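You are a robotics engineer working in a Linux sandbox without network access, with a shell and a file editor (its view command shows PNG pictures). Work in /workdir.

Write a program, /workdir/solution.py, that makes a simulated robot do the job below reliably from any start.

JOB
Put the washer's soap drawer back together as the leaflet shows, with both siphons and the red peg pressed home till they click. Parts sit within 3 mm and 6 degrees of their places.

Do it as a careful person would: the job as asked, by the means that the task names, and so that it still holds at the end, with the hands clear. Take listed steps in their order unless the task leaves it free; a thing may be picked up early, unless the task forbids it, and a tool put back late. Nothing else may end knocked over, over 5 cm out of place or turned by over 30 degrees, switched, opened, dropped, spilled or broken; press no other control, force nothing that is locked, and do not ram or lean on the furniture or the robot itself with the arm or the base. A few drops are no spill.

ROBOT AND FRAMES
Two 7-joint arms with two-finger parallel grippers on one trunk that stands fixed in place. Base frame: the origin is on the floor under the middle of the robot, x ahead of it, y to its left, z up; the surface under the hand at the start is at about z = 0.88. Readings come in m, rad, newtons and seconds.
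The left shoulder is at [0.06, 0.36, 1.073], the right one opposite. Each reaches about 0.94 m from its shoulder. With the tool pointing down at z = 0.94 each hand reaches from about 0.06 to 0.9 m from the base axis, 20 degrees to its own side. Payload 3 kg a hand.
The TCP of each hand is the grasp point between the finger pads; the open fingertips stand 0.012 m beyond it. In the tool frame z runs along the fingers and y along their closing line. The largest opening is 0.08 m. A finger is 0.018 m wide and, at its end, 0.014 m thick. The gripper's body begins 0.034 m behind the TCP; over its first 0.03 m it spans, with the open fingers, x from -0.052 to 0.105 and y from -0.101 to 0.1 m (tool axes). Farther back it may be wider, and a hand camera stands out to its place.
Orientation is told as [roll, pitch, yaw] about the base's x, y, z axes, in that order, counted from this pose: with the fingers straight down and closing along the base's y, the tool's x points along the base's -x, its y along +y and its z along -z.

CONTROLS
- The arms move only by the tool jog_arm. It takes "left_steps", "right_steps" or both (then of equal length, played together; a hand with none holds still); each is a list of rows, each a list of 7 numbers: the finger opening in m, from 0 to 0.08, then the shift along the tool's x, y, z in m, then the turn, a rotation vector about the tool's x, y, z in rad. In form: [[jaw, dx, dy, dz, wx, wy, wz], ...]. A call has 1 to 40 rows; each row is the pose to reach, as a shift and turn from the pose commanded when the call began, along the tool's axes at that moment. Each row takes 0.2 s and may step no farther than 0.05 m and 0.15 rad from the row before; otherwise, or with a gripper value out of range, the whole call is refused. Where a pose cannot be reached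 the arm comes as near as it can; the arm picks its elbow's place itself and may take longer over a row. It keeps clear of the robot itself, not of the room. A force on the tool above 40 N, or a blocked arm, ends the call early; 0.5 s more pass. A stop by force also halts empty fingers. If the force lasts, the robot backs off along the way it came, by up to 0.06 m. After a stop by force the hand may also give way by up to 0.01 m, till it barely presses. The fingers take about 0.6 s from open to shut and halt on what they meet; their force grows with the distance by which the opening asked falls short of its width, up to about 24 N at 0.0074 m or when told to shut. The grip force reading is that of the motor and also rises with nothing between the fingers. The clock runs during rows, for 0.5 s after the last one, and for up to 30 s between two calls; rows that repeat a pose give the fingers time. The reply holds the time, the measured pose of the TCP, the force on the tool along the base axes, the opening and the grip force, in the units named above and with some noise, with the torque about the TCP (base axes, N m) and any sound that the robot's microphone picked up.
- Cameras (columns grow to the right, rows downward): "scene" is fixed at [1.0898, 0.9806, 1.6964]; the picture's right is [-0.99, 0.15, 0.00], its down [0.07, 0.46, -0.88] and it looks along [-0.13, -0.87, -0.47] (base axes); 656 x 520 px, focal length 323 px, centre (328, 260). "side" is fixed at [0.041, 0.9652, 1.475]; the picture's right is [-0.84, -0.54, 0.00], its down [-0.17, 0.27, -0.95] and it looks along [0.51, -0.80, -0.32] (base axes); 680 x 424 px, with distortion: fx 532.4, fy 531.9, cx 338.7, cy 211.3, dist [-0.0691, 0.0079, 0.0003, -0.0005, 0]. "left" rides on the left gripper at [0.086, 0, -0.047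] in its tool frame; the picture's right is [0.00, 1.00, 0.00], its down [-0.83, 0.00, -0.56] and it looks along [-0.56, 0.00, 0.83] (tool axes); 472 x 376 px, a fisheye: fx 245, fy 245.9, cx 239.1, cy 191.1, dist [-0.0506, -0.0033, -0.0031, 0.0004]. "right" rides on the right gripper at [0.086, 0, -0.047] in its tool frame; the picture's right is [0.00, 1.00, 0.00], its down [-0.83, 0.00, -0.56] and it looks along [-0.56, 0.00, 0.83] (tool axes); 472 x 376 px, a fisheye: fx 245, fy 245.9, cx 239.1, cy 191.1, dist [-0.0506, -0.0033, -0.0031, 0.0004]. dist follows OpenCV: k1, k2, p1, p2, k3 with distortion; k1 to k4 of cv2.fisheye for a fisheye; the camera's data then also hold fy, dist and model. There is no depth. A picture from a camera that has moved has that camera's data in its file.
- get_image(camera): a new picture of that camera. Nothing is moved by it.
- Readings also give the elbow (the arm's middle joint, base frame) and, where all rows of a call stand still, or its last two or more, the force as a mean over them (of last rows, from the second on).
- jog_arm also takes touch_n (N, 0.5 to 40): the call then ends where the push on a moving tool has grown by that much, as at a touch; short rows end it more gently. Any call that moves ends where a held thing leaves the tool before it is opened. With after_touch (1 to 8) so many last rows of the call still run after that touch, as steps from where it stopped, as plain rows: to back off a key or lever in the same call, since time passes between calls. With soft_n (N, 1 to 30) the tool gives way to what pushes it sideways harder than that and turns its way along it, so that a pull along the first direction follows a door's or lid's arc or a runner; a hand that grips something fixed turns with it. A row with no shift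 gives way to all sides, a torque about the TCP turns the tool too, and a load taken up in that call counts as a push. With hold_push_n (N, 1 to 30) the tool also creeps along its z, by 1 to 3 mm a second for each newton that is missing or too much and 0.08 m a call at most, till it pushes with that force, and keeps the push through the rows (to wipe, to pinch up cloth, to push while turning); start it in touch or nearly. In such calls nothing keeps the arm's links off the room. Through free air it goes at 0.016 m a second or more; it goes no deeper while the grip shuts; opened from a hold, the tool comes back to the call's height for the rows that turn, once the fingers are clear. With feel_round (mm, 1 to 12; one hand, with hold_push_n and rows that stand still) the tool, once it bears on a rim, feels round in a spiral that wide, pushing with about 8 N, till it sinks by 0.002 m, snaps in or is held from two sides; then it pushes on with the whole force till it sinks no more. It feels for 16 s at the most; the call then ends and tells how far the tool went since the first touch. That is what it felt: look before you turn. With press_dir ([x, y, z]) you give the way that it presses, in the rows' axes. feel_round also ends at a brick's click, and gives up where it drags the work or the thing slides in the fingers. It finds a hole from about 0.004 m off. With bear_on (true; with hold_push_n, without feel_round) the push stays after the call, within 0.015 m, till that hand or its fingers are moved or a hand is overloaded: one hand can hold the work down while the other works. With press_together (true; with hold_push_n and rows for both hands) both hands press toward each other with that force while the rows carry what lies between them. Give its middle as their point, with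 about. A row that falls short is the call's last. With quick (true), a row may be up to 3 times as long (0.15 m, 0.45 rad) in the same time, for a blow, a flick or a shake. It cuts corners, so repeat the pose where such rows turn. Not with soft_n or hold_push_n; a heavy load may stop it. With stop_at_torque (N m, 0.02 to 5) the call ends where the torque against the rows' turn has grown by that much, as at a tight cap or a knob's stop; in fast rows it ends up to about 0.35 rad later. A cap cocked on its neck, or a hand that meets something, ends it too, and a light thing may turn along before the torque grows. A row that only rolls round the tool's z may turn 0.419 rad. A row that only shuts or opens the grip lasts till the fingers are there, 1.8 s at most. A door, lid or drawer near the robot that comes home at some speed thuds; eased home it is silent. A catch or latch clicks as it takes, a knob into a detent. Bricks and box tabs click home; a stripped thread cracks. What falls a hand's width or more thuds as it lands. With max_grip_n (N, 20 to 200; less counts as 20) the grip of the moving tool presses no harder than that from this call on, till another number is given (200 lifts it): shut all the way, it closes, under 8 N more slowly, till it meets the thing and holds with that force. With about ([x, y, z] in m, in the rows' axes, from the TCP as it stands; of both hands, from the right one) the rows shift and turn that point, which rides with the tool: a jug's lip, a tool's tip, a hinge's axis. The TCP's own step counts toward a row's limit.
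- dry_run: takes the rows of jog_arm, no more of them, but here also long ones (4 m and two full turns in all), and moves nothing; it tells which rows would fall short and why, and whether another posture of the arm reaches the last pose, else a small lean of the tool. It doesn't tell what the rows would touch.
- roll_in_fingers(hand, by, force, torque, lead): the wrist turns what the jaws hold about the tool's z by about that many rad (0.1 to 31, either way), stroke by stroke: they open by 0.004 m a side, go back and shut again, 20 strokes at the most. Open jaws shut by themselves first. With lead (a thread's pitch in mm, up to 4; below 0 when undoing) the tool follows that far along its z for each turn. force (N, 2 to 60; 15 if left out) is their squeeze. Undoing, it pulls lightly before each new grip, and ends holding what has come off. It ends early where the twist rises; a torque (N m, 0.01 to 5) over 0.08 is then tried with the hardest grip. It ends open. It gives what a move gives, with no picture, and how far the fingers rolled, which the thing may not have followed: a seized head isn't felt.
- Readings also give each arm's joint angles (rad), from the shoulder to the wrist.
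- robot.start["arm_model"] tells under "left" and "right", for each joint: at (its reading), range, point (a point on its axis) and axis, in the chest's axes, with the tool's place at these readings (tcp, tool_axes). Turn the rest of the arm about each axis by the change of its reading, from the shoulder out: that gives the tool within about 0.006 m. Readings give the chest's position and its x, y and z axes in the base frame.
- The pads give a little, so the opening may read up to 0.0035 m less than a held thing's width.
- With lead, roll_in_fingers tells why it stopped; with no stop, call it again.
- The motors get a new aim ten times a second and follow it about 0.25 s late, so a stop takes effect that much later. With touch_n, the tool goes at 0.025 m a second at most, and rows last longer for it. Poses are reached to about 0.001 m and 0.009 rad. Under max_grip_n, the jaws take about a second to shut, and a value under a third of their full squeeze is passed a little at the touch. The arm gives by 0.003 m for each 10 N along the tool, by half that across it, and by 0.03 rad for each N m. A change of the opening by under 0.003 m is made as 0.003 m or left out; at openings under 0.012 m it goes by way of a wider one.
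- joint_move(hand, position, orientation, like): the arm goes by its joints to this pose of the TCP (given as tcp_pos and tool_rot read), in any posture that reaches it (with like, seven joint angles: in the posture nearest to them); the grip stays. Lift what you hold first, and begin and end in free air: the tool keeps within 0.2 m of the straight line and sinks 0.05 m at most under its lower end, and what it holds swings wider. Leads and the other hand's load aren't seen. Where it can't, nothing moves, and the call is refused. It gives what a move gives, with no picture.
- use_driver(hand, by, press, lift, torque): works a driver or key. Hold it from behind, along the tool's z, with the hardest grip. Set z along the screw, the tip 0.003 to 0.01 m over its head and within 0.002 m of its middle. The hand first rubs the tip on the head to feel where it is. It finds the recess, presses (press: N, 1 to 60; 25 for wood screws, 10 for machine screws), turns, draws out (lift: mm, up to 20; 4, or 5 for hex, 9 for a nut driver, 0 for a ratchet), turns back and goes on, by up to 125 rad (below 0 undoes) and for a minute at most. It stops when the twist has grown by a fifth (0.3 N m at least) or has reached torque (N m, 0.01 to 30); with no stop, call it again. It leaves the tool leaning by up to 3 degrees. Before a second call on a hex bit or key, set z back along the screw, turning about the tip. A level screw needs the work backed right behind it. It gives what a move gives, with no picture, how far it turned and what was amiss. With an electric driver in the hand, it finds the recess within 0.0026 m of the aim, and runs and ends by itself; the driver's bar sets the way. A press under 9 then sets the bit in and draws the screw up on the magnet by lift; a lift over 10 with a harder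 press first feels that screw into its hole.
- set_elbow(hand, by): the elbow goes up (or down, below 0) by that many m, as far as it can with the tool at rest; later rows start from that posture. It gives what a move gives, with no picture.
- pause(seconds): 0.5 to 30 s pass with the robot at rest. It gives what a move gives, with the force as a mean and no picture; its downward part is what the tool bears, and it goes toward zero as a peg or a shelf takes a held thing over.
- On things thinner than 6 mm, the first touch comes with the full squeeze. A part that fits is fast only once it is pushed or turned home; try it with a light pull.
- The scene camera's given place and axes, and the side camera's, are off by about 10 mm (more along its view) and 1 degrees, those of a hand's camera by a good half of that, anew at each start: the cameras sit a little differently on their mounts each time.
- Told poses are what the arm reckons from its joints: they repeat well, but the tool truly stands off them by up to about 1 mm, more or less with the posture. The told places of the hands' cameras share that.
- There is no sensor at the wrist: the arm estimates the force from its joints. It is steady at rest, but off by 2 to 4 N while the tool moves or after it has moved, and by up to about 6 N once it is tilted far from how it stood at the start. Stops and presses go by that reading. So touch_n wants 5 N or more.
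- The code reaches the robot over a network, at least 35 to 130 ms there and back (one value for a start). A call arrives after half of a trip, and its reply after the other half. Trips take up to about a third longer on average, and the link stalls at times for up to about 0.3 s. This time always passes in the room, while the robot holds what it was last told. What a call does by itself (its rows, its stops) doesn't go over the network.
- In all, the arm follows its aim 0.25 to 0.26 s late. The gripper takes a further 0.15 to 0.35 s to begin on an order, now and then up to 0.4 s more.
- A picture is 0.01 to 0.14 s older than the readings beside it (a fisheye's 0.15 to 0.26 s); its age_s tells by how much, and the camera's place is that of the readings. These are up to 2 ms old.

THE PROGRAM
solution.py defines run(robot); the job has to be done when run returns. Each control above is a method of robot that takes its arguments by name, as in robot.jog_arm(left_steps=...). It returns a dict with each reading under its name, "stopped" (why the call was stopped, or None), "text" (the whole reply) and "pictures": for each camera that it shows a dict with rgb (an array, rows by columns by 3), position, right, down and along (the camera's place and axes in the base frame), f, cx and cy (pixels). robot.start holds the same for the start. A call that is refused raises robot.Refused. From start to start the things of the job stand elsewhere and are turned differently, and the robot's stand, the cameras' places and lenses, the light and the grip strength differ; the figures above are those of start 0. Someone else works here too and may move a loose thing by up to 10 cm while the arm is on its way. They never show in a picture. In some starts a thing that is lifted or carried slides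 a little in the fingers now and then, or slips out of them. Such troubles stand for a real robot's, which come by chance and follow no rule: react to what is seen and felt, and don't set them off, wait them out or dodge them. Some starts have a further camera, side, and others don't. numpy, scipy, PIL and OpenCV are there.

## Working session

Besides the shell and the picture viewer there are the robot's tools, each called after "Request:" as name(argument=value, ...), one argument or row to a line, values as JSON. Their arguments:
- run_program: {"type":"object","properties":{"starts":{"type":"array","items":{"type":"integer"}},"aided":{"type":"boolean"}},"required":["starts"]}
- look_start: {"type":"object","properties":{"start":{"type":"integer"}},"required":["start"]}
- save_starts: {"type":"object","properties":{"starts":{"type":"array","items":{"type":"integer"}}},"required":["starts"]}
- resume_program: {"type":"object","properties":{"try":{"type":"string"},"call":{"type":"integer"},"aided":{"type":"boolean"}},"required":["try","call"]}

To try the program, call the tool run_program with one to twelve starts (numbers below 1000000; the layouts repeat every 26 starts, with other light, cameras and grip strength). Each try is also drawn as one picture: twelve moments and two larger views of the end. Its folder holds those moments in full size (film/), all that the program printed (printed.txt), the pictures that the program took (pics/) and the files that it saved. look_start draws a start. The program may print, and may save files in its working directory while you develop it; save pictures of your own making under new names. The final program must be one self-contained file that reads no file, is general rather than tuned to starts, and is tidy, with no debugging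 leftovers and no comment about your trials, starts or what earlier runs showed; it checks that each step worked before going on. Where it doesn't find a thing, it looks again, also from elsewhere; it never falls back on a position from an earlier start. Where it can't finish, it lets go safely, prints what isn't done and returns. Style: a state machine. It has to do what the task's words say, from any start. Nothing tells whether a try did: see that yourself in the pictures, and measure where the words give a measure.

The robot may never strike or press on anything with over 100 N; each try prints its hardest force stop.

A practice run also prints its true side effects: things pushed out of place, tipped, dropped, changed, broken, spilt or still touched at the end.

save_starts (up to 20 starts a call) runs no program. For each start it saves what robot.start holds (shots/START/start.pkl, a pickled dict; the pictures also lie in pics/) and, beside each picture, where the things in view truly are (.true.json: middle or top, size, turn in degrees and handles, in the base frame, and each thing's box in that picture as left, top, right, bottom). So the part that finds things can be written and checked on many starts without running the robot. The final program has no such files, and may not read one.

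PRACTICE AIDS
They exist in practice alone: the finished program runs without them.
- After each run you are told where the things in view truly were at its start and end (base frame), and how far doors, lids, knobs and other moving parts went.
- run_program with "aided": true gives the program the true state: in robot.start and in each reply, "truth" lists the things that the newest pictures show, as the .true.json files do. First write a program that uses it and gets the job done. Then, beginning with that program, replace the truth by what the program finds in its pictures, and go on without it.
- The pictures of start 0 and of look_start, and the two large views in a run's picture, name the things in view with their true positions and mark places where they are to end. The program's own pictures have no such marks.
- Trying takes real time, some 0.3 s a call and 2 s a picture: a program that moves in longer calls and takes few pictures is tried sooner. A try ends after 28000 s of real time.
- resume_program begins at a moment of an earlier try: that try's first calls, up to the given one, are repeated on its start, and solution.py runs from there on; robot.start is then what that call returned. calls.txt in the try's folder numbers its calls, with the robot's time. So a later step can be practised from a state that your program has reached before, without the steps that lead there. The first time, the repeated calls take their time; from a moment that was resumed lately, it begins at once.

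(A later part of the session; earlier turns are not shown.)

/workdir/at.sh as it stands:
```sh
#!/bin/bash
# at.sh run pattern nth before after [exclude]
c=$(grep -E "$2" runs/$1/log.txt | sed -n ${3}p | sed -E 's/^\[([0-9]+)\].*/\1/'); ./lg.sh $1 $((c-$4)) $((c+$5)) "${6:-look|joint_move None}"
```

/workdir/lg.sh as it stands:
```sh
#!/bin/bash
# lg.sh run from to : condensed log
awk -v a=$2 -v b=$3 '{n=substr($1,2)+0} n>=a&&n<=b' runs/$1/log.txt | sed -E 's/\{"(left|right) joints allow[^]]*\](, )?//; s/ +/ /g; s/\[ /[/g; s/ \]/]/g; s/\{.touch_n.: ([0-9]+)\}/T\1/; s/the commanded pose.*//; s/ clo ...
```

Request:
run_program(
  starts=[86,99,78,80,84,90,94,93],
  aided=true,
)

```text
start 86: the program ran to its end; ended at 1522 s after 878 calls; force stops 0; side effects: none; picture: runs/022_start86/film.png
truly, at the start (base frame, m): divider middle [0.605, 0.26, 0.919], turned -90.0 degrees; divider middle [0.605, 0.2, 0.919], turned -90.0 degrees; liquid gate middle [0.685, 0.26, 0.919], turned -90.0 degrees; fluff sieve middle [0.685, 0.2, 0.919], turned -90.0 degrees; softener cover middle [0.765, -0.105, 0.902], turned -90.0 degrees; measuring beaker middle [0.793, -0.204, 0.916], turned 177.0 degrees; drawer front middle [0.692, -0.268, 0.921], turned 86.0 degrees; softener siphon middle [0.744, 0.038, 0.898], turned 164.0 degrees; bleach siphon middle [0.845, 0.033, 0.889], turned -166.0 degrees; release peg middle [0.77, 0.09, 0.906], turned -90.0 degrees; crank washer crank middle [0.6, -0.36, 1.099], turned to -0.0 degrees (shut 0.0, open 360.0); wringer top roller middle [0.68, 0.52, 1.079], turned to -0.0 degrees (shut 0.0, open 360.0); wringer crank middle [0.695, 0.52, 1.025], turned to 0.0 degrees (shut 0.0, open 360.0); dispenser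 body middle [0.655, 0.008, 0.912], turned -90.0 degrees; drawer board middle [0.68, 0.0, 0.891], turned -90.0 degrees; crank washer middle [0.6, -0.572, 1.0], turned 90.0 degrees
truly, at the end (base frame, m): divider middle [0.626, -0.001, 0.923], turned -90.0 degrees; divider middle [0.687, -0.04, 0.923], turned -90.0 degrees; liquid gate middle [0.687, 0.02, 0.923], turned -90.0 degrees; fluff sieve middle [0.686, 0.079, 0.923], turned -90.0 degrees; softener cover middle [0.625, 0.078, 0.94], turned -90.0 degrees; measuring beaker middle [0.687, -0.079, 0.92], turned -156.0 degrees; drawer front middle [0.657, -0.128, 0.921], turned -90.0 degrees; softener siphon middle [0.625, 0.074, 0.913], turned 123.0 degrees; bleach siphon middle [0.625, -0.061, 0.913], turned 154.0 degrees; release peg middle [0.656, 0.124, 0.924], turned 71.0 degrees; crank washer crank middle [0.6, -0.36, 1.099], turned to -0.0 degrees (shut 0.0, open 360.0); wringer top roller middle [0.68, 0.52, 1.079], turned to -0.0 degrees (shut 0.0, open 360.0); wringer crank middle [0.695, 0.52, 1.025], turned to 0.0 degrees (shut 0.0, open 360.0); crank washer middle [0.6, -0.572, 1.0], turned 90.0 degrees; crank washer paddle middle [0.6, -0.58, 0.932], turned to -0.0 degrees (shut 0.0, open 360.0)
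truly, parts that move: crank washer crank turns from 0 (shut) to 360 (open) degrees: -0 at the start, -0 to -0 on the way, -0 at the end; wringer top roller turns from 0 (shut) to 360 (open) degrees: -0 at the start, -0 to -0 on the way, -0 at the end; wringer crank turns from 0 (shut) to 360 (open) degrees: 0 at the start, 0 to 0 on the way, 0 at the end; crank washer paddle turns from 0 (shut) to 360 (open) degrees: -0 at the start, -0 to -0 on the way, -0 at the end
The drawer is together.
calls 878 pics 163 clock 1522 cpu 268 wall 2322

start 99: the program ran to its end; ended at 2272 s after 1268 calls; force stops 0; side effects: none; picture: runs/022_start99/film.png
truly, at the start (base frame, m): divider middle [0.795, -0.26, 0.919], turned 90.0 degrees; divider middle [0.795, -0.2, 0.919], turned 90.0 degrees; liquid gate middle [0.715, -0.26, 0.919], turned 90.0 degrees; fluff sieve middle [0.715, -0.2, 0.919], turned 90.0 degrees; softener cover middle [0.648, 0.185, 0.902], turned 36.0 degrees; measuring beaker middle [0.755, 0.233, 0.916], turned -71.0 degrees; drawer front middle [0.683, 0.301, 0.921], turned 99.0 degrees; softener siphon middle [0.632, -0.028, 0.898], turned 20.0 degrees; bleach siphon middle [0.63, -0.2, 0.908], turned 90.0 degrees; release peg middle [0.63, -0.09, 0.906], turned 90.0 degrees; crank washer crank middle [0.8, 0.36, 1.099], turned to -0.0 degrees (shut 0.0, open 360.0); scrubbing brush middle [0.5, 0.3, 0.9], turned 15.0 degrees; wringer top roller middle [0.72, -0.52, 1.079], turned to -0.0 degrees (shut 0.0, open 360.0); drawer leaflet middle [0.457, 0.013, 1.023], turned 85.0 degrees; wringer crank middle [0.705, -0.52, 1.025], turned to 0.0 degrees (shut 0.0, open 360.0); soap bar middle [0.47, 0.44, 0.897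], turned 70.0 degrees
truly, at the end (base frame, m): divider middle [0.775, 0.001, 0.923], turned 90.0 degrees; divider middle [0.714, 0.041, 0.923], turned 91.0 degrees; liquid gate middle [0.715, -0.019, 0.923], turned 90.0 degrees; fluff sieve middle [0.715, -0.079, 0.923], turned 90.0 degrees; softener cover middle [0.776, -0.077, 0.94], turned 90.0 degrees; measuring beaker middle [0.714, 0.079, 0.92], turned -63.0 degrees; drawer front middle [0.745, 0.128, 0.921], turned 90.0 degrees; bleach siphon middle [0.776, 0.061, 0.913], turned -124.0 degrees; release peg middle [0.746, -0.124, 0.925], turned -81.0 degrees; wringer top roller middle [0.72, -0.52, 1.079], turned to -0.0 degrees (shut 0.0, open 360.0); soap bar middle [0.47, 0.44, 0.897], turned 70.0 degrees; wringer crank middle [0.705, -0.52, 1.025], turned to 0.0 degrees (shut 0.0, open 360.0); water jug middle [0.458, 0.691, 0.965], turned 120.0 degrees; scrubbing brush middle [0.5, 0.3, 0.9], turned 15.0 degrees
truly, parts that move: crank washer crank turns from 0 (shut) to 360 (open) degrees: -0 at the start, -0 to -0 on the way, -0 at the end; wringer top roller turns from 0 (shut) to 360 (open) degrees: -0 at the start, -0 to -0 on the way, -0 at the end; wringer crank turns from 0 (shut) to 360 (open) degrees: 0 at the start, 0 to 0 on the way, 0 at the end; island cupboard drawer slides from 0 (shut) to 420 (open) mm: 0 at the start, 0 to 0 on the way, 0 at the end; drawer unit top drawer slides from 0 (shut) to 420 (open) mm: 0 at the start, 0 to 0 on the way, 0 at the end
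bleach siphon: the left hand did not get through: stopped in row 6 (left hand): the held thing left the tool; the commanded pose is now the measured one
first divider: it does not lie as it seemed to
first divider: it does not lie as it seemed to
first divider: the fingers shut to 0.0 mm instead of 4.0 mm
softener cover: it does not lie as it seemed to
The drawer is together.
calls 1268 pics 238 clock 2272 cpu 462 wall 3395

start 78: the program ran to its end; ended at 1427 s after 819 calls; force stops 0; side effects: none; picture: runs/022_start78/film.png
truly, at the start (base frame, m): divider middle [0.605, 0.26, 0.919], turned -90.0 degrees; divider middle [0.605, 0.2, 0.919], turned -90.0 degrees; liquid gate middle [0.685, 0.26, 0.919], turned -90.0 degrees; fluff sieve middle [0.685, 0.2, 0.919], turned -90.0 degrees; softener cover middle [0.765, -0.105, 0.902], turned -90.0 degrees; measuring beaker middle [0.731, -0.186, 0.916], turned -109.0 degrees; drawer front middle [0.735, -0.253, 0.921], turned -90.0 degrees; softener siphon middle [0.763, -0.013, 0.898], turned -47.0 degrees; bleach siphon middle [0.646, 0.228, 0.898], turned 25.0 degrees; release peg middle [0.77, 0.09, 0.906], turned -90.0 degrees; crank washer crank middle [0.6, -0.36, 1.099], turned to -0.0 degrees (shut 0.0, open 360.0); dispenser body middle [0.655, 0.008, 0.912], turned -90.0 degrees; drawer board middle [0.68, 0.0, 0.891], turned -90.0 degrees; wringer top roller middle [0.68, 0.52, 1.079], turned to -0.0 degrees (shut 0.0, open 360.0); wringer crank middle [0.696, 0.52, 1.025], turned to 0.0 degrees (shut 0.0, open 360.0); drawer leaflet middle [0.938, -0.022, 1.023], turned -93.0 degrees
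truly, at the end (base frame, m): divider middle [0.626, -0.001, 0.923], turned -90.0 degrees; divider middle [0.686, -0.041, 0.923], turned -90.0 degrees; liquid gate middle [0.686, 0.019, 0.923], turned -90.0 degrees; fluff sieve middle [0.687, 0.079, 0.923], turned -90.0 degrees; softener cover middle [0.625, 0.077, 0.94], turned -91.0 degrees; measuring beaker middle [0.686, -0.079, 0.92], turned -86.0 degrees; drawer front middle [0.654, -0.128, 0.921], turned -90.0 degrees; softener siphon middle [0.625, 0.075, 0.913], turned 149.0 degrees; bleach siphon middle [0.624, -0.06, 0.913], turned 176.0 degrees; release peg middle [0.657, 0.125, 0.925], turned -169.0 degrees; crank washer crank middle [0.6, -0.36, 1.099], turned to -0.0 degrees (shut 0.0, open 360.0); wringer top roller middle [0.68, 0.52, 1.079], turned to -0.0 degrees (shut 0.0, open 360.0); wringer crank middle [0.696, 0.52, 1.025], turned to 0.0 degrees (shut 0.0, open 360.0); crank washer middle [0.6, -0.573, 1.0], turned 90.0 degrees; crank washer paddle middle [0.6, -0.58, 0.932], turned to -0.0 degrees (shut 0.0, open 360.0)
truly, parts that move: crank washer crank turns from 0 (shut) to 360 (open) degrees: -0 at the start, -0 to -0 on the way, -0 at the end; wringer top roller turns from 0 (shut) to 360 (open) degrees: -0 at the start, -0 to -0 on the way, -0 at the end; wringer crank turns from 0 (shut) to 360 (open) degrees: 0 at the start, 0 to 0 on the way, 0 at the end; crank washer paddle turns from 0 (shut) to 360 (open) degrees: -0 at the start, -0 to -0 on the way, -0 at the end
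The drawer is together.
calls 819 pics 153 clock 1427 cpu 266 wall 2182

start 80: the program ran to its end; ended at 1443 s after 851 calls; force stops 0; side effects: none; picture: runs/022_start80/film.png
truly, at the start (base frame, m): divider middle [0.605, 0.26, 0.919], turned -90.0 degrees; divider middle [0.605, 0.2, 0.919], turned -90.0 degrees; liquid gate middle [0.685, 0.26, 0.919], turned -90.0 degrees; fluff sieve middle [0.685, 0.2, 0.919], turned -90.0 degrees; softener cover middle [0.765, -0.105, 0.902], turned -90.0 degrees; measuring beaker middle [0.732, -0.199, 0.916], turned 178.0 degrees; drawer front middle [0.735, -0.253, 0.921], turned -90.0 degrees; softener siphon middle [0.537, 0.033, 0.895], turned -168.0 degrees; bleach siphon middle [0.765, -0.012, 0.898], turned 65.0 degrees; release peg middle [0.77, 0.09, 0.906], turned -90.0 degrees; crank washer crank middle [0.6, -0.36, 1.099], turned to -0.0 degrees (shut 0.0, open 360.0); wringer top roller middle [0.68, 0.52, 1.079], turned to -0.0 degrees (shut 0.0, open 360.0); wringer crank middle [0.696, 0.52, 1.025], turned to 0.0 degrees (shut 0.0, open 360.0); dispenser body middle [0.655, 0.008, 0.912], turned -90.0 degrees; drawer board middle [0.68, 0.0, 0.891], turned -90.0 degrees; crank washer middle [0.6, -0.573, 1.0], turned 90.0 degrees
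truly, at the end (base frame, m): divider middle [0.626, 0.0, 0.923], turned -90.0 degrees; divider middle [0.687, -0.04, 0.923], turned -90.0 degrees; liquid gate middle [0.687, 0.02, 0.923], turned -90.0 degrees; fluff sieve middle [0.688, 0.08, 0.923], turned -90.0 degrees; softener cover middle [0.625, 0.078, 0.94], turned -90.0 degrees; measuring beaker middle [0.687, -0.078, 0.92], turned -118.0 degrees; drawer front middle [0.655, -0.127, 0.921], turned -90.0 degrees; softener siphon middle [0.625, 0.075, 0.913], turned 92.0 degrees; bleach siphon middle [0.625, -0.06, 0.913], turned 97.0 degrees; release peg middle [0.656, 0.125, 0.925], turned 139.0 degrees; crank washer crank middle [0.6, -0.36, 1.099], turned to -0.0 degrees (shut 0.0, open 360.0); wringer top roller middle [0.68, 0.52, 1.079], turned to -0.0 degrees (shut 0.0, open 360.0); wringer crank middle [0.696, 0.52, 1.025], turned to 0.0 degrees (shut 0.0, open 360.0); crank washer middle [0.6, -0.573, 1.0], turned 90.0 degrees; crank washer paddle middle [0.6, -0.58, 0.932], turned to -0.0 degrees (shut 0.0, open 360.0)
truly, parts that move: crank washer crank turns from 0 (shut) to 360 (open) degrees: -0 at the start, -0 to -0 on the way, -0 at the end; wringer top roller turns from 0 (shut) to 360 (open) degrees: -0 at the start, -0 to -0 on the way, -0 at the end; wringer crank turns from 0 (shut) to 360 (open) degrees: 0 at the start, 0 to 0 on the way, 0 at the end; island cupboard drawer slides from 0 (shut) to 420 (open) mm: 0 at the start, 0 to 0 on the way, 0 at the end; crank washer paddle turns from 0 (shut) to 360 (open) degrees: -0 at the start, -0 to -0 on the way, -0 at the end
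The drawer is together.
calls 851 pics 158 clock 1443 cpu 259 wall 2265

start 84: the program ran to its end; ended at 1712 s after 909 calls; force stops 0; side effects: none; picture: runs/022_start84/film.png
truly, at the start (base frame, m): divider middle [0.605, 0.26, 0.919], turned -90.0 degrees; divider middle [0.605, 0.2, 0.919], turned -90.0 degrees; liquid gate middle [0.685, 0.26, 0.919], turned -90.0 degrees; fluff sieve middle [0.685, 0.2, 0.919], turned -90.0 degrees; softener cover middle [0.779, -0.179, 0.902], turned -16.0 degrees; measuring beaker middle [0.605, -0.215, 0.916], turned -90.0 degrees; drawer front middle [0.682, -0.229, 0.921], turned -23.0 degrees; softener siphon middle [0.65, 0.169, 0.898], turned -118.0 degrees; bleach siphon middle [0.704, 0.162, 0.898], turned -2.0 degrees; release peg middle [0.77, 0.09, 0.906], turned -90.0 degrees; crank washer crank middle [0.6, -0.36, 1.099], turned to -0.0 degrees (shut 0.0, open 360.0); wringer top roller middle [0.68, 0.52, 1.079], turned to -0.0 degrees (shut 0.0, open 360.0); dispenser body middle [0.655, 0.008, 0.912], turned -90.0 degrees; wringer crank middle [0.696, 0.52, 1.025], turned to 0.0 degrees (shut 0.0, open 360.0); drawer board middle [0.68, 0.0, 0.891], turned -90.0 degrees; crank washer middle [0.6, -0.573, 1.0], turned 90.0 degrees
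truly, at the end (base frame, m): divider middle [0.686, -0.04, 0.923], turned -90.0 degrees; divider middle [0.625, -0.001, 0.923], turned -90.0 degrees; liquid gate middle [0.686, 0.02, 0.923], turned -90.0 degrees; fluff sieve middle [0.686, 0.08, 0.923], turned -90.0 degrees; softener cover middle [0.624, 0.077, 0.94], turned 90.0 degrees; measuring beaker middle [0.687, -0.078, 0.92], turned -75.0 degrees; drawer front middle [0.657, -0.127, 0.921], turned -89.0 degrees; softener siphon middle [0.625, 0.075, 0.913], turned 157.0 degrees; bleach siphon middle [0.625, -0.06, 0.913], turned 27.0 degrees; release peg middle [0.655, 0.125, 0.925], turned -179.0 degrees; crank washer crank middle [0.6, -0.36, 1.099], turned to -0.0 degrees (shut 0.0, open 360.0); wringer top roller middle [0.68, 0.52, 1.079], turned to -0.0 degrees (shut 0.0, open 360.0); wringer crank middle [0.696, 0.52, 1.025], turned to 0.0 degrees (shut 0.0, open 360.0); crank washer middle [0.6, -0.573, 1.0], turned 90.0 degrees; crank washer paddle middle [0.6, -0.58, 0.932], turned to -0.0 degrees (shut 0.0, open 360.0)
truly, parts that move: crank washer crank turns from 0 (shut) to 360 (open) degrees: -0 at the start, -0 to -0 on the way, -0 at the end; wringer top roller turns from 0 (shut) to 360 (open) degrees: -0 at the start, -0 to -0 on the way, -0 at the end; wringer crank turns from 0 (shut) to 360 (open) degrees: 0 at the start, 0 to 0 on the way, 0 at the end; crank washer paddle turns from 0 (shut) to 360 (open) degrees: -0 at the start, -0 to -0 on the way, -0 at the end
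bleach siphon: the fingers met something on the way in
bleach siphon: the fingers met something on the way in
softener cover: it does not lie as it seemed to
The drawer is together.
calls 909 pics 168 clock 1712 cpu 339 wall 2549

start 90: the program ran to its end; ended at 1400 s after 818 calls; force stops 0; side effects: none; picture: runs/022_start90/film.png
truly, at the start (base frame, m): divider middle [0.605, 0.21, 0.919], turned -90.0 degrees; divider middle [0.605, 0.15, 0.919], turned -90.0 degrees; liquid gate middle [0.685, 0.21, 0.919], turned -90.0 degrees; fluff sieve middle [0.685, 0.15, 0.919], turned -90.0 degrees; softener cover middle [0.784, -0.221, 0.902], turned 116.0 degrees; measuring beaker middle [0.665, -0.251, 0.916], turned 4.0 degrees; drawer front middle [0.735, -0.303, 0.921], turned -90.0 degrees; softener siphon middle [0.588, 0.242, 0.898], turned -167.0 degrees; bleach siphon middle [0.77, 0.15, 0.908], turned -90.0 degrees; release peg middle [0.77, 0.04, 0.906], turned -90.0 degrees; crank washer crank middle [0.6, -0.41, 1.099], turned to -0.0 degrees (shut 0.0, open 360.0); wringer top roller middle [0.68, 0.47, 1.079], turned to -0.0 degrees (shut 0.0, open 360.0); dispenser body middle [0.655, -0.042, 0.912], turned -90.0 degrees; wringer crank middle [0.696, 0.47, 1.025], turned to 0.0 degrees (shut 0.0, open 360.0); drawer board middle [0.68, -0.05, 0.891], turned -90.0 degrees
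truly, at the end (base frame, m): divider middle [0.624, -0.051, 0.923], turned -90.0 degrees; divider middle [0.685, -0.091, 0.923], turned 90.0 degrees; liquid gate middle [0.685, -0.031, 0.923], turned -90.0 degrees; fluff sieve middle [0.685, 0.029, 0.923], turned -90.0 degrees; softener cover middle [0.624, 0.027, 0.94], turned -90.0 degrees; measuring beaker middle [0.685, -0.129, 0.92], turned 45.0 degrees; drawer front middle [0.655, -0.178, 0.921], turned -90.0 degrees; softener siphon middle [0.623, 0.024, 0.913], turned 137.0 degrees; bleach siphon middle [0.623, -0.111, 0.913], turned -40.0 degrees; release peg middle [0.655, 0.074, 0.925], turned 157.0 degrees; crank washer crank middle [0.6, -0.41, 1.099], turned to -0.0 degrees (shut 0.0, open 360.0); wringer top roller middle [0.68, 0.47, 1.079], turned to -0.0 degrees (shut 0.0, open 360.0); wringer crank middle [0.696, 0.47, 1.025], turned to 0.0 degrees (shut 0.0, open 360.0)
truly, parts that move: crank washer crank turns from 0 (shut) to 360 (open) degrees: -0 at the start, -0 to -0 on the way, -0 at the end; wringer top roller turns from 0 (shut) to 360 (open) degrees: -0 at the start, -0 to -0 on the way, -0 at the end; wringer crank turns from 0 (shut) to 360 (open) degrees: 0 at the start, 0 to 0 on the way, 0 at the end
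The drawer is together.
calls 818 pics 159 clock 1400 cpu 265 wall 2198

start 94: the program ran to its end; ended at 1645 s after 933 calls; force stops 0; side effects: none; picture: runs/022_start94/film.png
truly, at the start (base frame, m): divider middle [0.655, 0.11, 0.919], turned -90.0 degrees; divider middle [0.655, 0.05, 0.919], turned -90.0 degrees; liquid gate middle [0.735, 0.11, 0.919], turned -90.0 degrees; fluff sieve middle [0.735, 0.05, 0.919], turned -90.0 degrees; softener cover middle [0.815, -0.255, 0.902], turned -90.0 degrees; measuring beaker middle [0.821, -0.502, 0.9], turned 178.0 degrees; drawer front middle [0.679, -0.394, 0.921], turned -5.0 degrees; softener siphon middle [0.701, 0.143, 0.898], turned 84.0 degrees; bleach siphon middle [0.82, -0.201, 0.898], turned -170.0 degrees; release peg middle [0.82, -0.06, 0.906], turned -90.0 degrees; wringer top roller middle [0.73, 0.37, 1.079], turned to -0.0 degrees (shut 0.0, open 360.0); wringer crank middle [0.746, 0.37, 1.025], turned to 0.0 degrees (shut 0.0, open 360.0); crank washer crank middle [0.65, -0.51, 1.099], turned to -0.0 degrees (shut 0.0, open 360.0); dispenser body middle [0.705, -0.142, 0.912], turned -90.0 degrees; drawer board middle [0.73, -0.15, 0.891], turned -90.0 degrees
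truly, at the end (base frame, m): divider middle [0.736, -0.19, 0.923], turned -90.0 degrees; divider middle [0.675, -0.15, 0.923], turned -90.0 degrees; liquid gate middle [0.737, -0.13, 0.923], turned -90.0 degrees; fluff sieve middle [0.735, -0.07, 0.923], turned -90.0 degrees; softener cover middle [0.674, -0.073, 0.94], turned -90.0 degrees; measuring beaker middle [0.736, -0.228, 0.92], turned 119.0 degrees; drawer front middle [0.706, -0.278, 0.921], turned -90.0 degrees; softener siphon middle [0.674, -0.075, 0.913], turned 134.0 degrees; bleach siphon middle [0.675, -0.21, 0.913], turned 122.0 degrees; release peg middle [0.705, -0.025, 0.925], turned 24.0 degrees; crank washer crank middle [0.65, -0.51, 1.099], turned to -0.0 degrees (shut 0.0, open 360.0); wringer top roller middle [0.73, 0.37, 1.079], turned to -0.0 degrees (shut 0.0, open 360.0); wringer crank middle [0.746, 0.37, 1.025], turned to 0.0 degrees (shut 0.0, open 360.0)
truly, parts that move: wringer top roller turns from 0 (shut) to 360 (open) degrees: -0 at the start, -0 to -0 on the way, -0 at the end; wringer crank turns from 0 (shut) to 360 (open) degrees: 0 at the start, 0 to 0 on the way, 0 at the end; crank washer crank turns from 0 (shut) to 360 (open) degrees: -0 at the start, -0 to -0 on the way, -0 at the end; island cupboard drawer slides from 0 (shut) to 420 (open) mm: 0 at the start, 0 to 0 on the way, 0 at the end; drawer unit top drawer slides from 0 (shut) to 420 (open) mm: 0 at the start, 0 to 0 on the way, 0 at the end
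The drawer is together.
calls 933 pics 169 clock 1644 cpu 340 wall 2618

start 93: the program ran to its end; ended at 1511 s after 880 calls; force stops 0; side effects: none; picture: runs/022_start93/film.png
truly, at the start (base frame, m): divider middle [0.655, 0.21, 0.919], turned -90.0 degrees; divider middle [0.655, 0.15, 0.919], turned -90.0 degrees; liquid gate middle [0.735, 0.21, 0.919], turned -90.0 degrees; fluff sieve middle [0.735, 0.15, 0.919], turned -90.0 degrees; softener cover middle [0.815, -0.155, 0.902], turned -90.0 degrees; measuring beaker middle [0.685, -0.206, 0.916], turned 176.0 degrees; drawer front middle [0.785, -0.303, 0.921], turned -90.0 degrees; softener siphon middle [0.626, 0.264, 0.894], turned 53.0 degrees; bleach siphon middle [0.802, -0.082, 0.898], turned -72.0 degrees; release peg middle [0.82, 0.04, 0.906], turned -90.0 degrees; crank washer crank middle [0.65, -0.41, 1.099], turned to -0.0 degrees (shut 0.0, open 360.0); wringer top roller middle [0.73, 0.47, 1.079], turned to -0.0 degrees (shut 0.0, open 360.0); wringer crank middle [0.745, 0.47, 1.025], turned to 0.0 degrees (shut 0.0, open 360.0); crank washer middle [0.65, -0.622, 1.0], turned 90.0 degrees; dispenser body middle [0.705, -0.042, 0.912], turned -90.0 degrees; drawer board middle [0.73, -0.05, 0.891], turned -90.0 degrees
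truly, at the end (base frame, m): divider middle [0.736, -0.09, 0.923], turned 89.0 degrees; divider middle [0.675, -0.05, 0.923], turned -91.0 degrees; liquid gate middle [0.737, -0.03, 0.923], turned -90.0 degrees; fluff sieve middle [0.736, 0.031, 0.923], turned -90.0 degrees; softener cover middle [0.675, 0.029, 0.94], turned 89.0 degrees; measuring beaker middle [0.736, -0.128, 0.92], turned -164.0 degrees; drawer front middle [0.704, -0.177, 0.921], turned -90.0 degrees; bleach siphon middle [0.674, -0.109, 0.913], turned 21.0 degrees; release peg middle [0.706, 0.075, 0.924], turned -178.0 degrees; crank washer crank middle [0.65, -0.41, 1.099], turned to -0.0 degrees (shut 0.0, open 360.0); wringer top roller middle [0.73, 0.47, 1.079], turned to -0.0 degrees (shut 0.0, open 360.0); wringer crank middle [0.745, 0.47, 1.025], turned to 0.0 degrees (shut 0.0, open 360.0)
truly, parts that move: crank washer crank turns from 0 (shut) to 360 (open) degrees: -0 at the start, -0 to -0 on the way, -0 at the end; wringer top roller turns from 0 (shut) to 360 (open) degrees: -0 at the start, -0 to -0 on the way, -0 at the end; wringer crank turns from 0 (shut) to 360 (open) degrees: 0 at the start, 0 to 0 on the way, 0 at the end
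release peg: the fingers shut to 16.4 mm instead of 7.0 mm
The drawer is together.
calls 880 pics 163 clock 1511 cpu 278 wall 2360
```

```bash
cd /workdir; grep -E "leant|blocked" runs/022*/log.txt | cut -c1-200; for n in 99 93; do grep -E "snap|click" runs/022_start$n/log.txt | sed -E 's/ +/ /g' | cut -c1-220; done; ./at.sh 022_start99 "SETBACK it does not lie" 1 14 75 "look|joint_move None|pause"
```

```text
[243] jog r 5 [ 0. -1.2 -0. 4.8] F [-4.1 -1.4 20.1] w0.0 g17 z57.6 {'heard': 'snap'}
[376] jog l 5 [0. 1.2 0. 4.8] F [-6.2 2.8 16.5] w0.0 g18 z57.4 {'heard': 'snap'}
[1193] jog r 4 [ 0. 0. -0. 4.] F [-3.4 -1. 19.9] w0.0 g18 z65.4 {'heard': 'snap'}
[170] jog r 4 [ 0. 0. -0. 4.] F [-5.5 -3.9 21.9] w0.0 g22 z56.2 {'heard': 'snap'}
[308] jog r 5 [ 0. -0. -0. 5.] F [-6.7 -2. 18.9] w0.0 g23 z56.1 {'heard': 'snap'}
[790] jog r 3 [ 0. -0. 0. 3.] F [-1.7 -1.6 20.9] w0.0 g20 z65.0 {'heard': 'snap'}
[385] jog l 1 [80 0 0 0] {'max_grip_n': 26} F [-0.7 0.4 -0.2] w79.9 g0 z109.6 
[394] search first divider merit 1.24 bore 0 err [-80.5 493.1 28.1] tilt 61/0 t2
[394] STATE pick first divider
[394] pick_plans 19 l c6.1 lean9 w4 at[0 -25.2 35] t3
[395] jog l 1 [20 0 0 0] {'max_grip_n': 26} F [0.3 1.4 0.9] w20.5 g0 z147.2 
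[399] confirm False [0 0 0] [0 0 0] bore 0 err [-80.5 493.1 28.1] tilt 61/0
[399] SETBACK it does not lie as it seemed to
[399] STATE recover first divider
[399] STATE choose first divider
[399] STATE inspect first divider
[400] jog l 1 [80 0 0 0] {'max_grip_n': 26} F [-0.8 1.3 0.5] w79.9 g0 z136.5 
[409] search first divider merit 1.24 bore 0 err [-92.1 491.1 34.2] tilt 83/0 t2
[409] STATE pick first divider
[409] pick_plans 11 l c6.1 lean8 w4 at[0 -22 32] t2
[410] jog l 1 [20 0 0 0] {'max_grip_n': 26} F [0.9 1.4 1.4] w20.1 g0 z156.4 
[414] confirm False [0 0 0] [0 0 0] bore 0 err [-92.1 491.1 34.2] tilt 83/0
[414] SETBACK it does not lie as it seemed to
[414] STATE recover first divider
[414] STATE choose first divider
[414] STATE inspect first divider
[415] jog l 1 [80 0 0 0] {'max_grip_n': 26} F [-1.9 -0.3 -0.1] w79.9 g0 z140.7 
[424] search first divider merit 1.21 bore 0 err [-104.2 496.9 17.1] tilt 177/0 t2
[424] STATE pick first divider
[424] pick_plans 3 l c8.1 lean3 w4 at[0 0 -1] t2
[425] jog l 1 [20 0 0 0] {'max_grip_n': 26} F [0.3 0.9 0.7] w20.5 g0 z153.3 
[429] confirm True [2 -0.3 3.1] [1.7 2.2 -1.1] bore 0 err [-105.9 499.9 14.2] tilt 175/0
[430] jog l 9 [20 -0.7 0.7 40.7] T8 F [-0.8 0.8 0.7] w20.5 g0 z92.7 
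[432] confirm True [0 1.8 -7.7] [-5 4.2 -2.2] bore 0 err [-101.5 502.3 22.1] tilt 170/0
[433] jog l 8 [20 -0.8 -0.7 -5.5] T8 F [0 0.7 0.6] w20.5 g0 z97.5 
[434] jog l 8 [20 0.4 0.5 15.6] T8 F [0.1 1.1 0.9] w20.5 g0 z82.2 
[435] jog l 1 [20 -0.4 -1.2 -0.1] T8 F [-0.1 1.1 0.7] w20.5 g0 z82.5 
[436] jog l 1 [0 0 0 0] {'max_grip_n': 26} F [-0.1 1.2 0.6] w0.0 g16 z82.4 
[438] jog l 1 [20 0 0 0] {'max_grip_n': 26} F [-0.1 1.3 0.7] w20.1 g0 z82.4 
[439] SETBACK the fingers shut to 0.0 mm instead of 4.0 mm
[439] STATE recover first divider
[440] jog l 15 [20 -1.6 4.7 -59.8] T15 F [-0.5 -0.2 0.3] w20.1 g0 z142.4 
[440] STATE choose first divider
[440] STATE inspect first divider
[441] jog l 1 [80 0 0 0] {'max_grip_n': 26} F [-0.5 -0.1 0.4] w79.9 g0 z142.3 
[449] search first divider merit 0.98 bore 0 none t2
[449] STATE survey first divider
[453] jog r 1 [80 0 0 0] {'max_grip_n': 26} F [0.7 -0.1 0] w79.9 g0 z411.4 
```

```bash
cd /workdir && grep -E "search (first|second|drawer)" runs/022_start99/log.txt | sed -E 's/ +/ /g' | cut -c1-140; grep -hE "search (first|second)" runs/02[02]*/log.txt | awk '{print $6}' | sort -n | uniq -c | tr '\n' ' '; cat src/d_find.py
```

```text
[73] search drawer front merit 1.54 bore 0 err [-0.8 0.8 -0.1] tilt 2/0 t4
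[73] search first divider merit 0.80 bore 0 none t4
[73] search second divider merit 0.80 bore 0 none t4
[131] search drawer front merit 1.62 bore 0 err [-0.7 0.2 -0.3] tilt 1/0 t2
[131] search first divider merit 1.08 bore 0 err [-76.9 493.8 17.9] tilt 168/0 t4
[131] search second divider merit 0.79 bore 0 none t4
[394] search first divider merit 1.24 bore 0 err [-80.5 493.1 28.1] tilt 61/0 t2
[409] search first divider merit 1.24 bore 0 err [-92.1 491.1 34.2] tilt 83/0 t2
[424] search first divider merit 1.21 bore 0 err [-104.2 496.9 17.1] tilt 177/0 t2
[449] search first divider merit 0.98 bore 0 none t2
[491] search drawer front merit 1.53 bore 0 err [ 0.4 0.7 -0.2] tilt 2/0 t2
[491] search first divider merit 1.58 bore 0 err [-0.5 -0.2 -0.9] tilt 1/0 t3
[491] search second divider merit 1.34 bore 0 err [-0.3 -0.2 -1. ] tilt 0/0 t3
[501] search first divider merit 1.65 bore 0 err [-0.4 0. -0.8] tilt 0/0 t1
[674] search second divider merit 1.76 bore 0 err [-0.3 -0.7 -1.1] tilt 0/0 t1
[1210] search drawer front merit 1.46 bore 0 err [ 0.1 1.1 -0.2] tilt 1/0 t1
      1 0.79       2 0.80       1 0.98       1 1.08       1 1.21       2 1.24       1 1.26       2 1.32       2 1.34       2 1.39       3 1.41       1 1.42       2 1.43       2 1.46       1 1.47       2 1.48       1 1.49       3 1.50       3 1.51       1 1.53       1 1.54       1 1.55       3 1.57       1 1.58       4 1.59       3 1.60       2 1.65       5 1.66       2 1.68       3 1.70       1 1.71       2 1.73       1 1.74       3 1.76       2 1.77       2 1.78       1 1.79       1 1.80       1 1.85       1 1.87       1 1.96 

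# ---------------------------------------------------------------------------
# Finding the drawer, and the cameras' places on the hands
# ---------------------------------------------------------------------------

def drawer_guesses(view):
    """Places where the picture, laid flat at the height of the rim, shows a pale box with wood all round."""
    cell = 5 * MM
    x, y = np.meshgrid(np.arange(0.2, 1.15, cell), np.arange(-0.75, 0.75, cell))
    points = np.stack([x, y, np.full_like(x, BOARD_TOP + RIM * MM)], -1)
    pixels = view.pixels(points)
    seen = (view.inside(pixels) & view.clear(points.reshape(-1, 3)).reshape(x.shape)).astype(np.float32)
    red, _, blue = np.moveaxis(view.sample(view.smooth, pixels), -1, 0)
    warmth = (red - blue) / (red + blue + 1)
    wood = np.median(warmth[(seen > 0) & (x < 0.8)])
    warmth = np.where(red + blue > 70, np.abs(warmth - wood + 0.2), 0.1).clip(0, 0.2).astype(np.float32)

    def mean(mask):
        mask = (mask / mask.sum()).astype(np.float32)
        share = cv2.filter2D(seen, -1, mask)
        return np.where(share > 0.5, cv2.filter2D(warmth * seen, -1, mask) / (share + 1e-6), np.nan)

    across = np.arange(-36, 37) * cell / MM
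    yaws, scores = np.arange(0, 180, 5) * DEG, []
    for yaw in yaws:
        u = across * math.cos(yaw) + across[:, None] * math.sin(yaw)
        v = across[:, None] * math.cos(yaw) - across * math.sin(yaw)
        beyond = np.maximum(np.abs(u) - 113, np.abs(v) - 63)
        sides = [mean((beyond > 0) & (beyond < 50) & side) for side in (u > 113, u < -113, v > 63, v < -63)]
        scores.append(np.min(sides, 0) + np.mean(sides, 0) - 3 * mean(beyond < 0))
    scores, guesses = np.nan_to_num(np.array(scores), nan=-1), []
    for _ in range(3):
        k, *best = np.unravel_index(scores.argmax(), scores.shape)
        place = np.array([x[tuple(best)], y[tuple(best)], BOARD_TOP])
        guesses += [pose(place, turn(EZ * (yaws[k] + flip))) for flip in (0, math.pi)]
        scores[:, np.hypot(x - place[0], y - place[1]) < 0.05] = -1
    return guesses


def fit_drawer(view, guess, doubts):
    """The best fit of the drawer in one picture, from starting points ever farther from the guess."""
    spread = (0.02, 0.02, 0.01, 0.015, 0.015, 0.1)
    fits = [Fit([view], BODY, guess, spread, reaches=(5, 3, 2, 1.5))]
    for doubt in doubts:
        if max(fit.support for fit in fits) < 0.8:
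            fits += [Fit([view], BODY, guess @ pose((x, y, 0)), spread, reaches=(6, 4, 3, 2, 1.5))
                     for x, y in itertools.product((-doubt, 0, doubt), repeat=2) if x or y]
    return max(fits, key=lambda fit: fit.support)


def find_drawer(views):
    """The drawer's fit in each of the pictures, where all of them together show it best."""
    best = max((fit_drawer(view, guess, [9 * MM]) for view in views for guess in drawer_guesses(view)),
               key=lambda fit: fit.support)
    ways = [[fit_drawer(view, guess, [6 * MM, 14 * MM]) for view in views] for guess in (best.pose, best.pose @ ABOUT_TURN)]
    return max(ways, key=lambda fits: sum(fit.support for fit in fits))


class Calibration:
    """The drawer's pose and each camera's place on its hand, from all pictures of the drawer so far."""

    ARM_ERROR = np.array([0.5 * MM] * 3 + [0.0015] * 3)
    SPREAD = np.concatenate([[0.05, 0.05, 0.3 * MM, 0.001, 0.001, 0.3]] + [[0.004, 0.004, 0.008] + [0.01] * 3] * 2)

    def __init__(self, guess):
        self.level = pose([*guess[:2, 3], BOARD_TOP], axes_from(EZ, guess[:3, 0]))
        self.values, self.sights = np.zeros(18), []

    def _poses(self, values):
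        drawer, *mounts = nudge(values.reshape(3, 6))
        return self.level @ drawer, dict(zip(HANDS, mounts))

    @property
    def drawer(self):
        return self._poses(self.values)[0]

    @property
    def mounts(self):
        return self._poses(self.values)[1]

    def add(self, view, fit):
        doubt = np.linalg.inv(fit.knowledge + np.eye(6)) + np.diag(self.ARM_ERROR ** 2)
        self.sights.append((view.hand, view.told, inverse(view.frame) @ fit.pose, np.linalg.cholesky(np.linalg.inv(doubt)).T))
        self.values = least_squares(self._misses, self.values, loss="soft_l1", f_scale=3, x_scale=self.SPREAD).x

    def _misses(self, values):
        drawer, mounts = self._poses(values)
        return np.concatenate([values / self.SPREAD] + [weight @ difference(told @ mounts[hand] @ seen, drawer)
                                                        for hand, told, seen, weight in self.sights])


def white_of(view, drawer):
    """The camera's colour cast, from how it shows the white drawer."""
    points = np.random.default_rng(0).uniform((-0.1, -0.05, 0.045), (0.1, 0.05, 0.046), (400, 3))
    colours = view.sample(view.smooth, view.pixels(apply(drawer, points))[None])[0] + 1
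    colours = colours[np.argsort(colours.max(1))[40:240]]
    return np.median(colours / colours.mean(1, keepdims=True), 0)


def fit_leaflet(views, drawer, others):
    """The leaflet's pose, from the outline of its face."""
    guess = drawer @ LEAFLET_GUESS
    fits = [Fit(views, LEAFLET_SHEET, guess @ LEAFLET_FACE, (0.03, 0.03, 0.001, 0.002, 0.002, 0.08), about=guess,
                start=guess @ nudge((x, y, 0, 0, 0, yaw)) @ LEAFLET_FACE, reaches=(10, 6, 3, 2), others=others)
            for x, y, yaw in itertools.product((-0.012, 0, 0.012), (-0.012, 0, 0.012), (-0.05, 0.02))]
    best = max(fits, key=lambda fit: fit.support)
    return best.pose @ inverse(LEAFLET_FACE), best.support


# ---------------------------------------------------------------------------
# Finding a part by its colour and outline
# ---------------------------------------------------------------------------

def coloured_spots(views, kind, drawer, others, count):
    """Points over the bench at which all the views that can see them show the part's colour."""
    rng = np.random.default_rng(0)
    points = [np.zeros((0, 3))]
    for view in views:
        pixels = np.argwhere(view.tint(kind.colour) > 0.6)[:, ::-1].astype(float)
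        pixels = rng.permutation(pixels[view.inside(pixels)])[:3000]
        rays = view.rays(pixels)
        heights = BOARD_TOP + rng.uniform(-8, 60, len(rays)) * MM
        some = view.eye + rays * ((heights - view.eye[2]) / np.minimum(rays[:, 2], -0.05))[:, None]
        some = some[WORKPLACE.at(drawer).distance(some)[:, 0] < 0]
        points.append(some[view.clear(some, others)][:400])
    points = np.concatenate(points)
    if not len(points):
        return []
    shown, hidden = np.zeros(len(points)), np.zeros(len(points))
    for view in views:
        pixels = view.pixels(points)
        seen = view.inside(pixels) & view.clear(points, others)
        tint = view.sample(view.tint(kind.colour), pixels[None])[0]
        shown, hidden = shown + seen * tint, hidden + seen * (1 - tint)
    merit, spots = (shown / (shown + hidden + 1)) ** 4, []
    best = np.argsort(-merit)[:1200]
    points, merit = points[best], merit[best]
    apartness = size(points[:, None] - points) / kind.shape.radius
    while len(spots) < count and merit.max() > 0.02:
        group = apartness[np.argmax(merit * np.sqrt((apartness < 0.8) @ merit))] < 0.8
        spots.append(np.average(points[group], 0, merit[group]))
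        merit[group | (size(points - spots[-1]) < kind.shape.radius)] = 0
    return spots


def telling_views(views, point, others, count):
    """The views that show the surroundings of a point from nearest and from the most different sides."""
    around = point + np.random.default_rng(0).normal(size=(30, 3)) * 8 * MM
    around[:, 2] = np.maximum(around[:, 2], point[2])
    worth = np.array([np.mean(view.inside(view.pixels(around)) & view.clear(around, others))
                      / max(size(view.eye - point), 0.12) for view in views])
    ways, chosen = unit(np.array([view.eye for view in views]) - point), []
    while len(chosen) < count and worth.max() > 0.2:
        k = worth.argmax()
        chosen.append(views[k])
        worth *= np.clip(size(ways - ways[k]) / 0.6, 0.3, 1)
        worth[k] = 0
    return chosen


class Silhouette:
    """Rays of some views round a point, each marked by whether it shows the part's colour."""

    def __init__(self, views, kind, point, others, count=350):
        rng = np.random.default_rng(0)
        self.kind, rows = kind, [(np.zeros((0, 3)),) * 2 + (np.zeros(0),) * 3]
        for view in views:
            tint = view.tint(kind.colour)
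            scale = view.focal[0] * kind.shape.radius / size(view.eye - point)
            pixels = view.pixels(point) + rng.uniform(-1.7, 1.7, (8000, 2)) * scale
            pixels = pixels[view.inside(pixels)]
            if len(pixels) < count:
                continue
            near = view.sample(cv2.blur(tint, (int(scale / 3) | 1,) * 2), pixels[None])[0]
            chance = 0.12 + np.minimum(near * 4, 1)
            chance *= min(count / chance.sum(), 1)
            pick = rng.random(len(pixels)) < chance
            rays = view.rays(pixels[pick])
            rows.append((np.tile(view.eye, (len(rays), 1)), rays, view.sample(tint, pixels[None, pick])[0], 1 / chance[pick],
                         Boxes.join([view.hides, others]).depth(view.eye, rays)))
        self.origins, self.rays, self.tints, self.weights, self.free = map(np.concatenate, zip(*rows))

    def _hits(self, poses):
        free = np.minimum(self.free, self.kind.shiny.at(poses).depth(self.origins, self.rays) - MM)
        return self.kind.shape.solid.at(poses).depth(self.origins, self.rays) < free

    def score(self, poses):
        return self._hits(poses) @ (self.weights * (2 * self.tints - 1))

    def share(self, t):
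        """How much of the part's image at that pose has its colour."""
        weights = self._hits(t) * self.weights
        return weights @ self.tints / (weights.sum() + 20)


def likely_poses(silhouette, kind, point):
    """Poses round a point that match the silhouette: the best ones, and the best turned over in every way."""
    rng = np.random.default_rng(0)
    centred = pose(-kind.shape.middle)

    def improved(poses, spread, tries):
        steps = rng.normal(size=(len(poses), tries, 6)) * spread * np.array([kind.shape.radius] * 3 + [0.8] * 3)
        steps[:, ::2, 3:] = 0
        steps[:, 0] = 0
        trials = poses[:, None] @ nudge(steps)
        scores = silhouette.score(trials @ centred)
        return trials[np.arange(len(poses)), scores.argmax(1)], scores.max(1)

    def quarters(turns):
        return turn(np.array(turns) * math.pi / 2)

    lying = quarters([(0, 0, 0), (2, 0, 0), (0, 1, 0), (0, -1, 0), (1, 0, 0), (-1, 0, 0)])[:3 if kind.round else 6]
    axes = (spins(24)[:, None, :3, :3] @ lying).reshape(-1, 3, 3)
    poses = pose(point, np.concatenate([axes, Rotation.random(60 if kind.round else 150, random_state=rng).as_matrix()]))
    scores = silhouette.score(poses @ centred)
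    for count, spread in ((24, 0.2), (16, 0.16), (10, 0.13), (6, 0.1), (4, 0.08), (3, 0.06), (3, 0.05)):
        poses, scores = improved(poses[unlike(poses, scores, kind, count)], spread, 200 // count)
    over = quarters([(2, 0, 0)] if kind.round else [(1, 0, 0), (2, 0, 0), (3, 0, 0), (0, 2, 0), (0, 0, 2)])
    poses = np.concatenate([poses, poses[scores.argmax()] @ pose(axes=over)])
    for spread in (0.1, 0.07, 0.05, 0.035, 0.025, 0.02):
        poses, scores = improved(poses, spread, 25)
    return list(poses[unlike(poses, scores, kind, 5)] @ centred)


def apart(a, b, kind):
    """The distance and the angle between poses of a part, its symmetry aside."""
    distance = size(spot(a, kind.shape.middle) - spot(b, kind.shape.middle))
    if kind.round:
        return distance, np.arccos(np.clip(np.sum(a[..., :3, 2] * b[..., :3, 2], -1), -1, 1))
    return distance, size(difference(a[..., None, :, :], b[..., None, :, :] @ kind.spins)[..., 3:]).min(-1)


def levelled(t, kind):
    """The same pose, but a round part spun so that its y is level."""
    return pose(t[:3, 3], axes_from(t[:3, 2], EZ + 0.01 * EX)) if kind.round else t


def settled(t, shape, bench):
    """A resting part's pose, raised out of the bench where the fit has sunk it in."""
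    sunk = -BENCH.distance(apply(inverse(bench) @ t, shape.points)).min()
    return raised(t, np.clip(sunk - 0.2 * MM, 0, 3 * MM))


def unlike(poses, scores, kind, count):
    left, keep = np.argsort(-scores), []
    while len(left) and len(keep) < count:
        keep.append(left[0])
        left = left[apart(poses[left], poses[left[0]], kind)[1] > 0.45]
    return np.array(keep)


def fit_part(views, kind, guess, others, spread=(0.005,) * 3 + (0.12,) * 3, about=None, reach=5):
    """A part's fit near a guess: by all its edges at once, or by its outline first if that does better."""
    about = guess @ pose(kind.shape.middle) if about is None else about
    rough = Fit(views, kind.shape, guess, spread, about, reaches=(reach, reach * 0.6, 2.5), others=others,
                colour=kind.colour, creases=False)
    return max((Fit(views, kind.shape, guess, spread, about, reaches=(2, 1.5), others=others, start=start)
                for start in (rough.pose, guess)), key=lambda fit: fit.support)


def unrest(kind, poses, others):
    """How far a part at these poses is from resting on something without being sunk in it, from 0 to 1."""
    sunk = -kind.shape.core.at(poses).gap(others)
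    afloat = kind.shape.solid.at(poses).gap(others)
    return np.clip((np.maximum(sunk, afloat) - 2 * MM) / (8 * MM), 0, 1)


def search_part(views, kind, point, others, hints):
    """The best fit of a resting part near a point, with its merit (about 1.6 for a true one), or None."""
    views = telling_views(views, point, others, 4)
    if len(views) < 2:
        return None, 0
    silhouette = Silhouette(views, kind, point, others)
    guesses = likely_poses(silhouette, kind, point)
    guesses += [hint for hint in hints if size(spot(hint, kind.shape.middle) - point) < kind.shape.radius]
    fits = [fit_part(views, kind, guess, others) for guess in guesses]
    poses = np.array([fit.pose for fit in fits])
    scores = silhouette.score(poses)
    marks = np.array([fit.support * (fit.count > 20) for fit in fits]) - 0.6 * unrest(kind, poses, others)
    expected = sum(0.15 * (apart(poses, hint, kind)[0] < 4 * MM) * (apart(poses, hint, kind)[1] < 0.2) for hint in hints)
    k = np.argmax(scores / max(scores.max(), 1) + marks + expected + 0.06 * (poses[:, 2, 2] > 0.98))
    return fits[k], silhouette.share(poses[k]) + marks[k]


def bore_evidence(view, t, others):
    """Above 0 where the view bears out which end of a siphon is the open one, below 0 where it speaks against it."""
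    angles = np.arange(16) * math.pi / 8
    circle = np.stack([np.cos(angles), np.sin(angles), 0 * angles], 1)
    evidence = 0.0
    for end, z in ((1, 0), (-1, 39)):
        points = apply(t, (np.concatenate([circle * radius for radius in (1.5, 3.5, 7)]) + z * EZ) * MM)
        toward = view.eye - points.mean(0)
        pixels = -end * unit(toward) @ t[:3, 2] * view.focal[0] * 5 * MM / size(toward)
        if pixels > 1.5 and np.all(view.inside(view.pixels(points)) & view.clear(points + unit(toward) * 3 * MM, others)):
            light = view.sample(view.smooth, view.pixels(points)[None])[0].max(-1)
            share = np.percentile(light[:32], 25) / (np.median(light[32:]) + 1)
            evidence += end * pixels ** 2 * np.clip(0.72 - share, -0.25, 0.25)
    return evidence


def colour_share(view, kind, t, others):
    """How much of what the view would show of a part at that pose has its colour."""
    points = apply(t, kind.shape.filling)
    pixels = view.pixels(points)
    seen = view.inside(pixels) & view.clear(points, Boxes.join([others, kind.shiny.at(t)]))
    return (view.sample(view.tint(kind.colour), pixels[None])[0] @ seen + 2) / (seen.sum() + 3)
```

```bash
cd /workdir && grep -E "look|STATE" runs/022_start99/log.txt | awk -F'[][]' '$2>=40&&$2<=135' | sed -E 's/ +/ /g' | cut -c1-60 | tr '\n' ';'; python dev/ov.py 022_start99 394,424 70; cat dev/t_s.py
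```

```text
[49] STATE survey clock 86 cpu 21 wall 137;[53] look r n516 s0.86 drift [-0.9 0.6 0.6] dr [-0.4 0.2 0. ;[56] look r n743 s0.77 drift [-0.5 -0. -0.5] dr [-0.3 0.4 0.;[59] look r n605 s0.69 drift [-1. 0.8 0.3] dr [-0.7 0.4 0.1];[65] look l n623 s0.88 drift [-1.1 0.5 0.5] dr [-0.4 0. 0.1];[69] look l n294 s0.93 drift [ 0.3 -0. -0.6] dr [-0.3 -0.2 0;[73] look l n170 s0.89 drift [-0.1 0.2 0.2] dr [-0.3 -0.2 0.;[77] look l n535 s0.81 drift [ 0.2 0.4 -0.3] dr [-0.1 0.1 0.;[84] look r n562 s0.77 drift [-0.7 -0. -0.4] dr [-0.4 0.3 -0;[90] look l n400 s0.90 drift [-0.6 0. 0.4] dr [-0.2 -0.1 0. ;[94] look l n690 s0.84 drift [ 0.3 0.5 -0.8] dr [ 0. -0.3 0.;[101] look r n692 s0.67 drift [-1.3 0. 0.6] dr [-2.4 0.1 0. ;[105] look r n39 s0.90 drift [ 0. 0. -0.] dr [-2.4 0.1 0. ];[111] look l n193 s0.76 drift [-0.7 1.2 -0.8] dr [-2.4 0.1 0;[117] look r n491 s0.79 drift [ 1.2 -0.6 0.4] dr [-1.8 0.2 0;[121] look r n0 s0.00 drift [-0. 0. -0.] dr [-1.8 0.2 0. ];[127] look l n655 s0.78 drift [ 0.3 0.2 -0.4] dr [-1.5 -0.3 ;[131] look l n0 s0.00 drift [-0. 0. 0.] dr [-1.5 -0.3 0.1];[131] STATE choose clock 265 cpu 87 wall 448;[131] STATE inspect softener siphon clock 265 cpu 87 wall 44;"""t_s.py run call partIndex x y z: crops round a true place in the views of a search, and a new search"""
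exec(open('/workdir/dev/ov.py').read().split("if __name__")[0])
run,call,idx=sys.argv[1],int(sys.argv[2]),int(sys.argv[3]); P=np.array(list(map(float,sys.argv[4:7]))); L=runlog(run); job=restore(run,L,call); S=job.scene; part=S.parts[idx]
e=[e for e in L['ev'] if e['call']==call and e['name']==part.name][0]
V=[runview(run,L,c) for c,h,f in e['views']]
for v in V: v.set_backdrop(S.white[v.hand],S.drawer,S.furniture())
S.views=V; ims=[];names=[]
for v in V:
    if v.inside(v.pixels(P)): ims+=[crop(v,v.rgb,P,45,150),crop(v,tintim(v,part.kind.colour),P,45,150)]; names+=[f'{v.call} {size(v.eye-P):.2f}','']
print(len(V),names); sheet(ims,'a.png',min(10,len(ims)),names)
others=S.things(part); print('spots',coloured_spots(V,part.kind,S.bench,others,4))
fit,m=search_part(V,part.kind,P,others,[]); print(m,fit and (fit.support,fit.count,spot(fit.pose,part.shape.middle),fit.pose[:3,2]))
```

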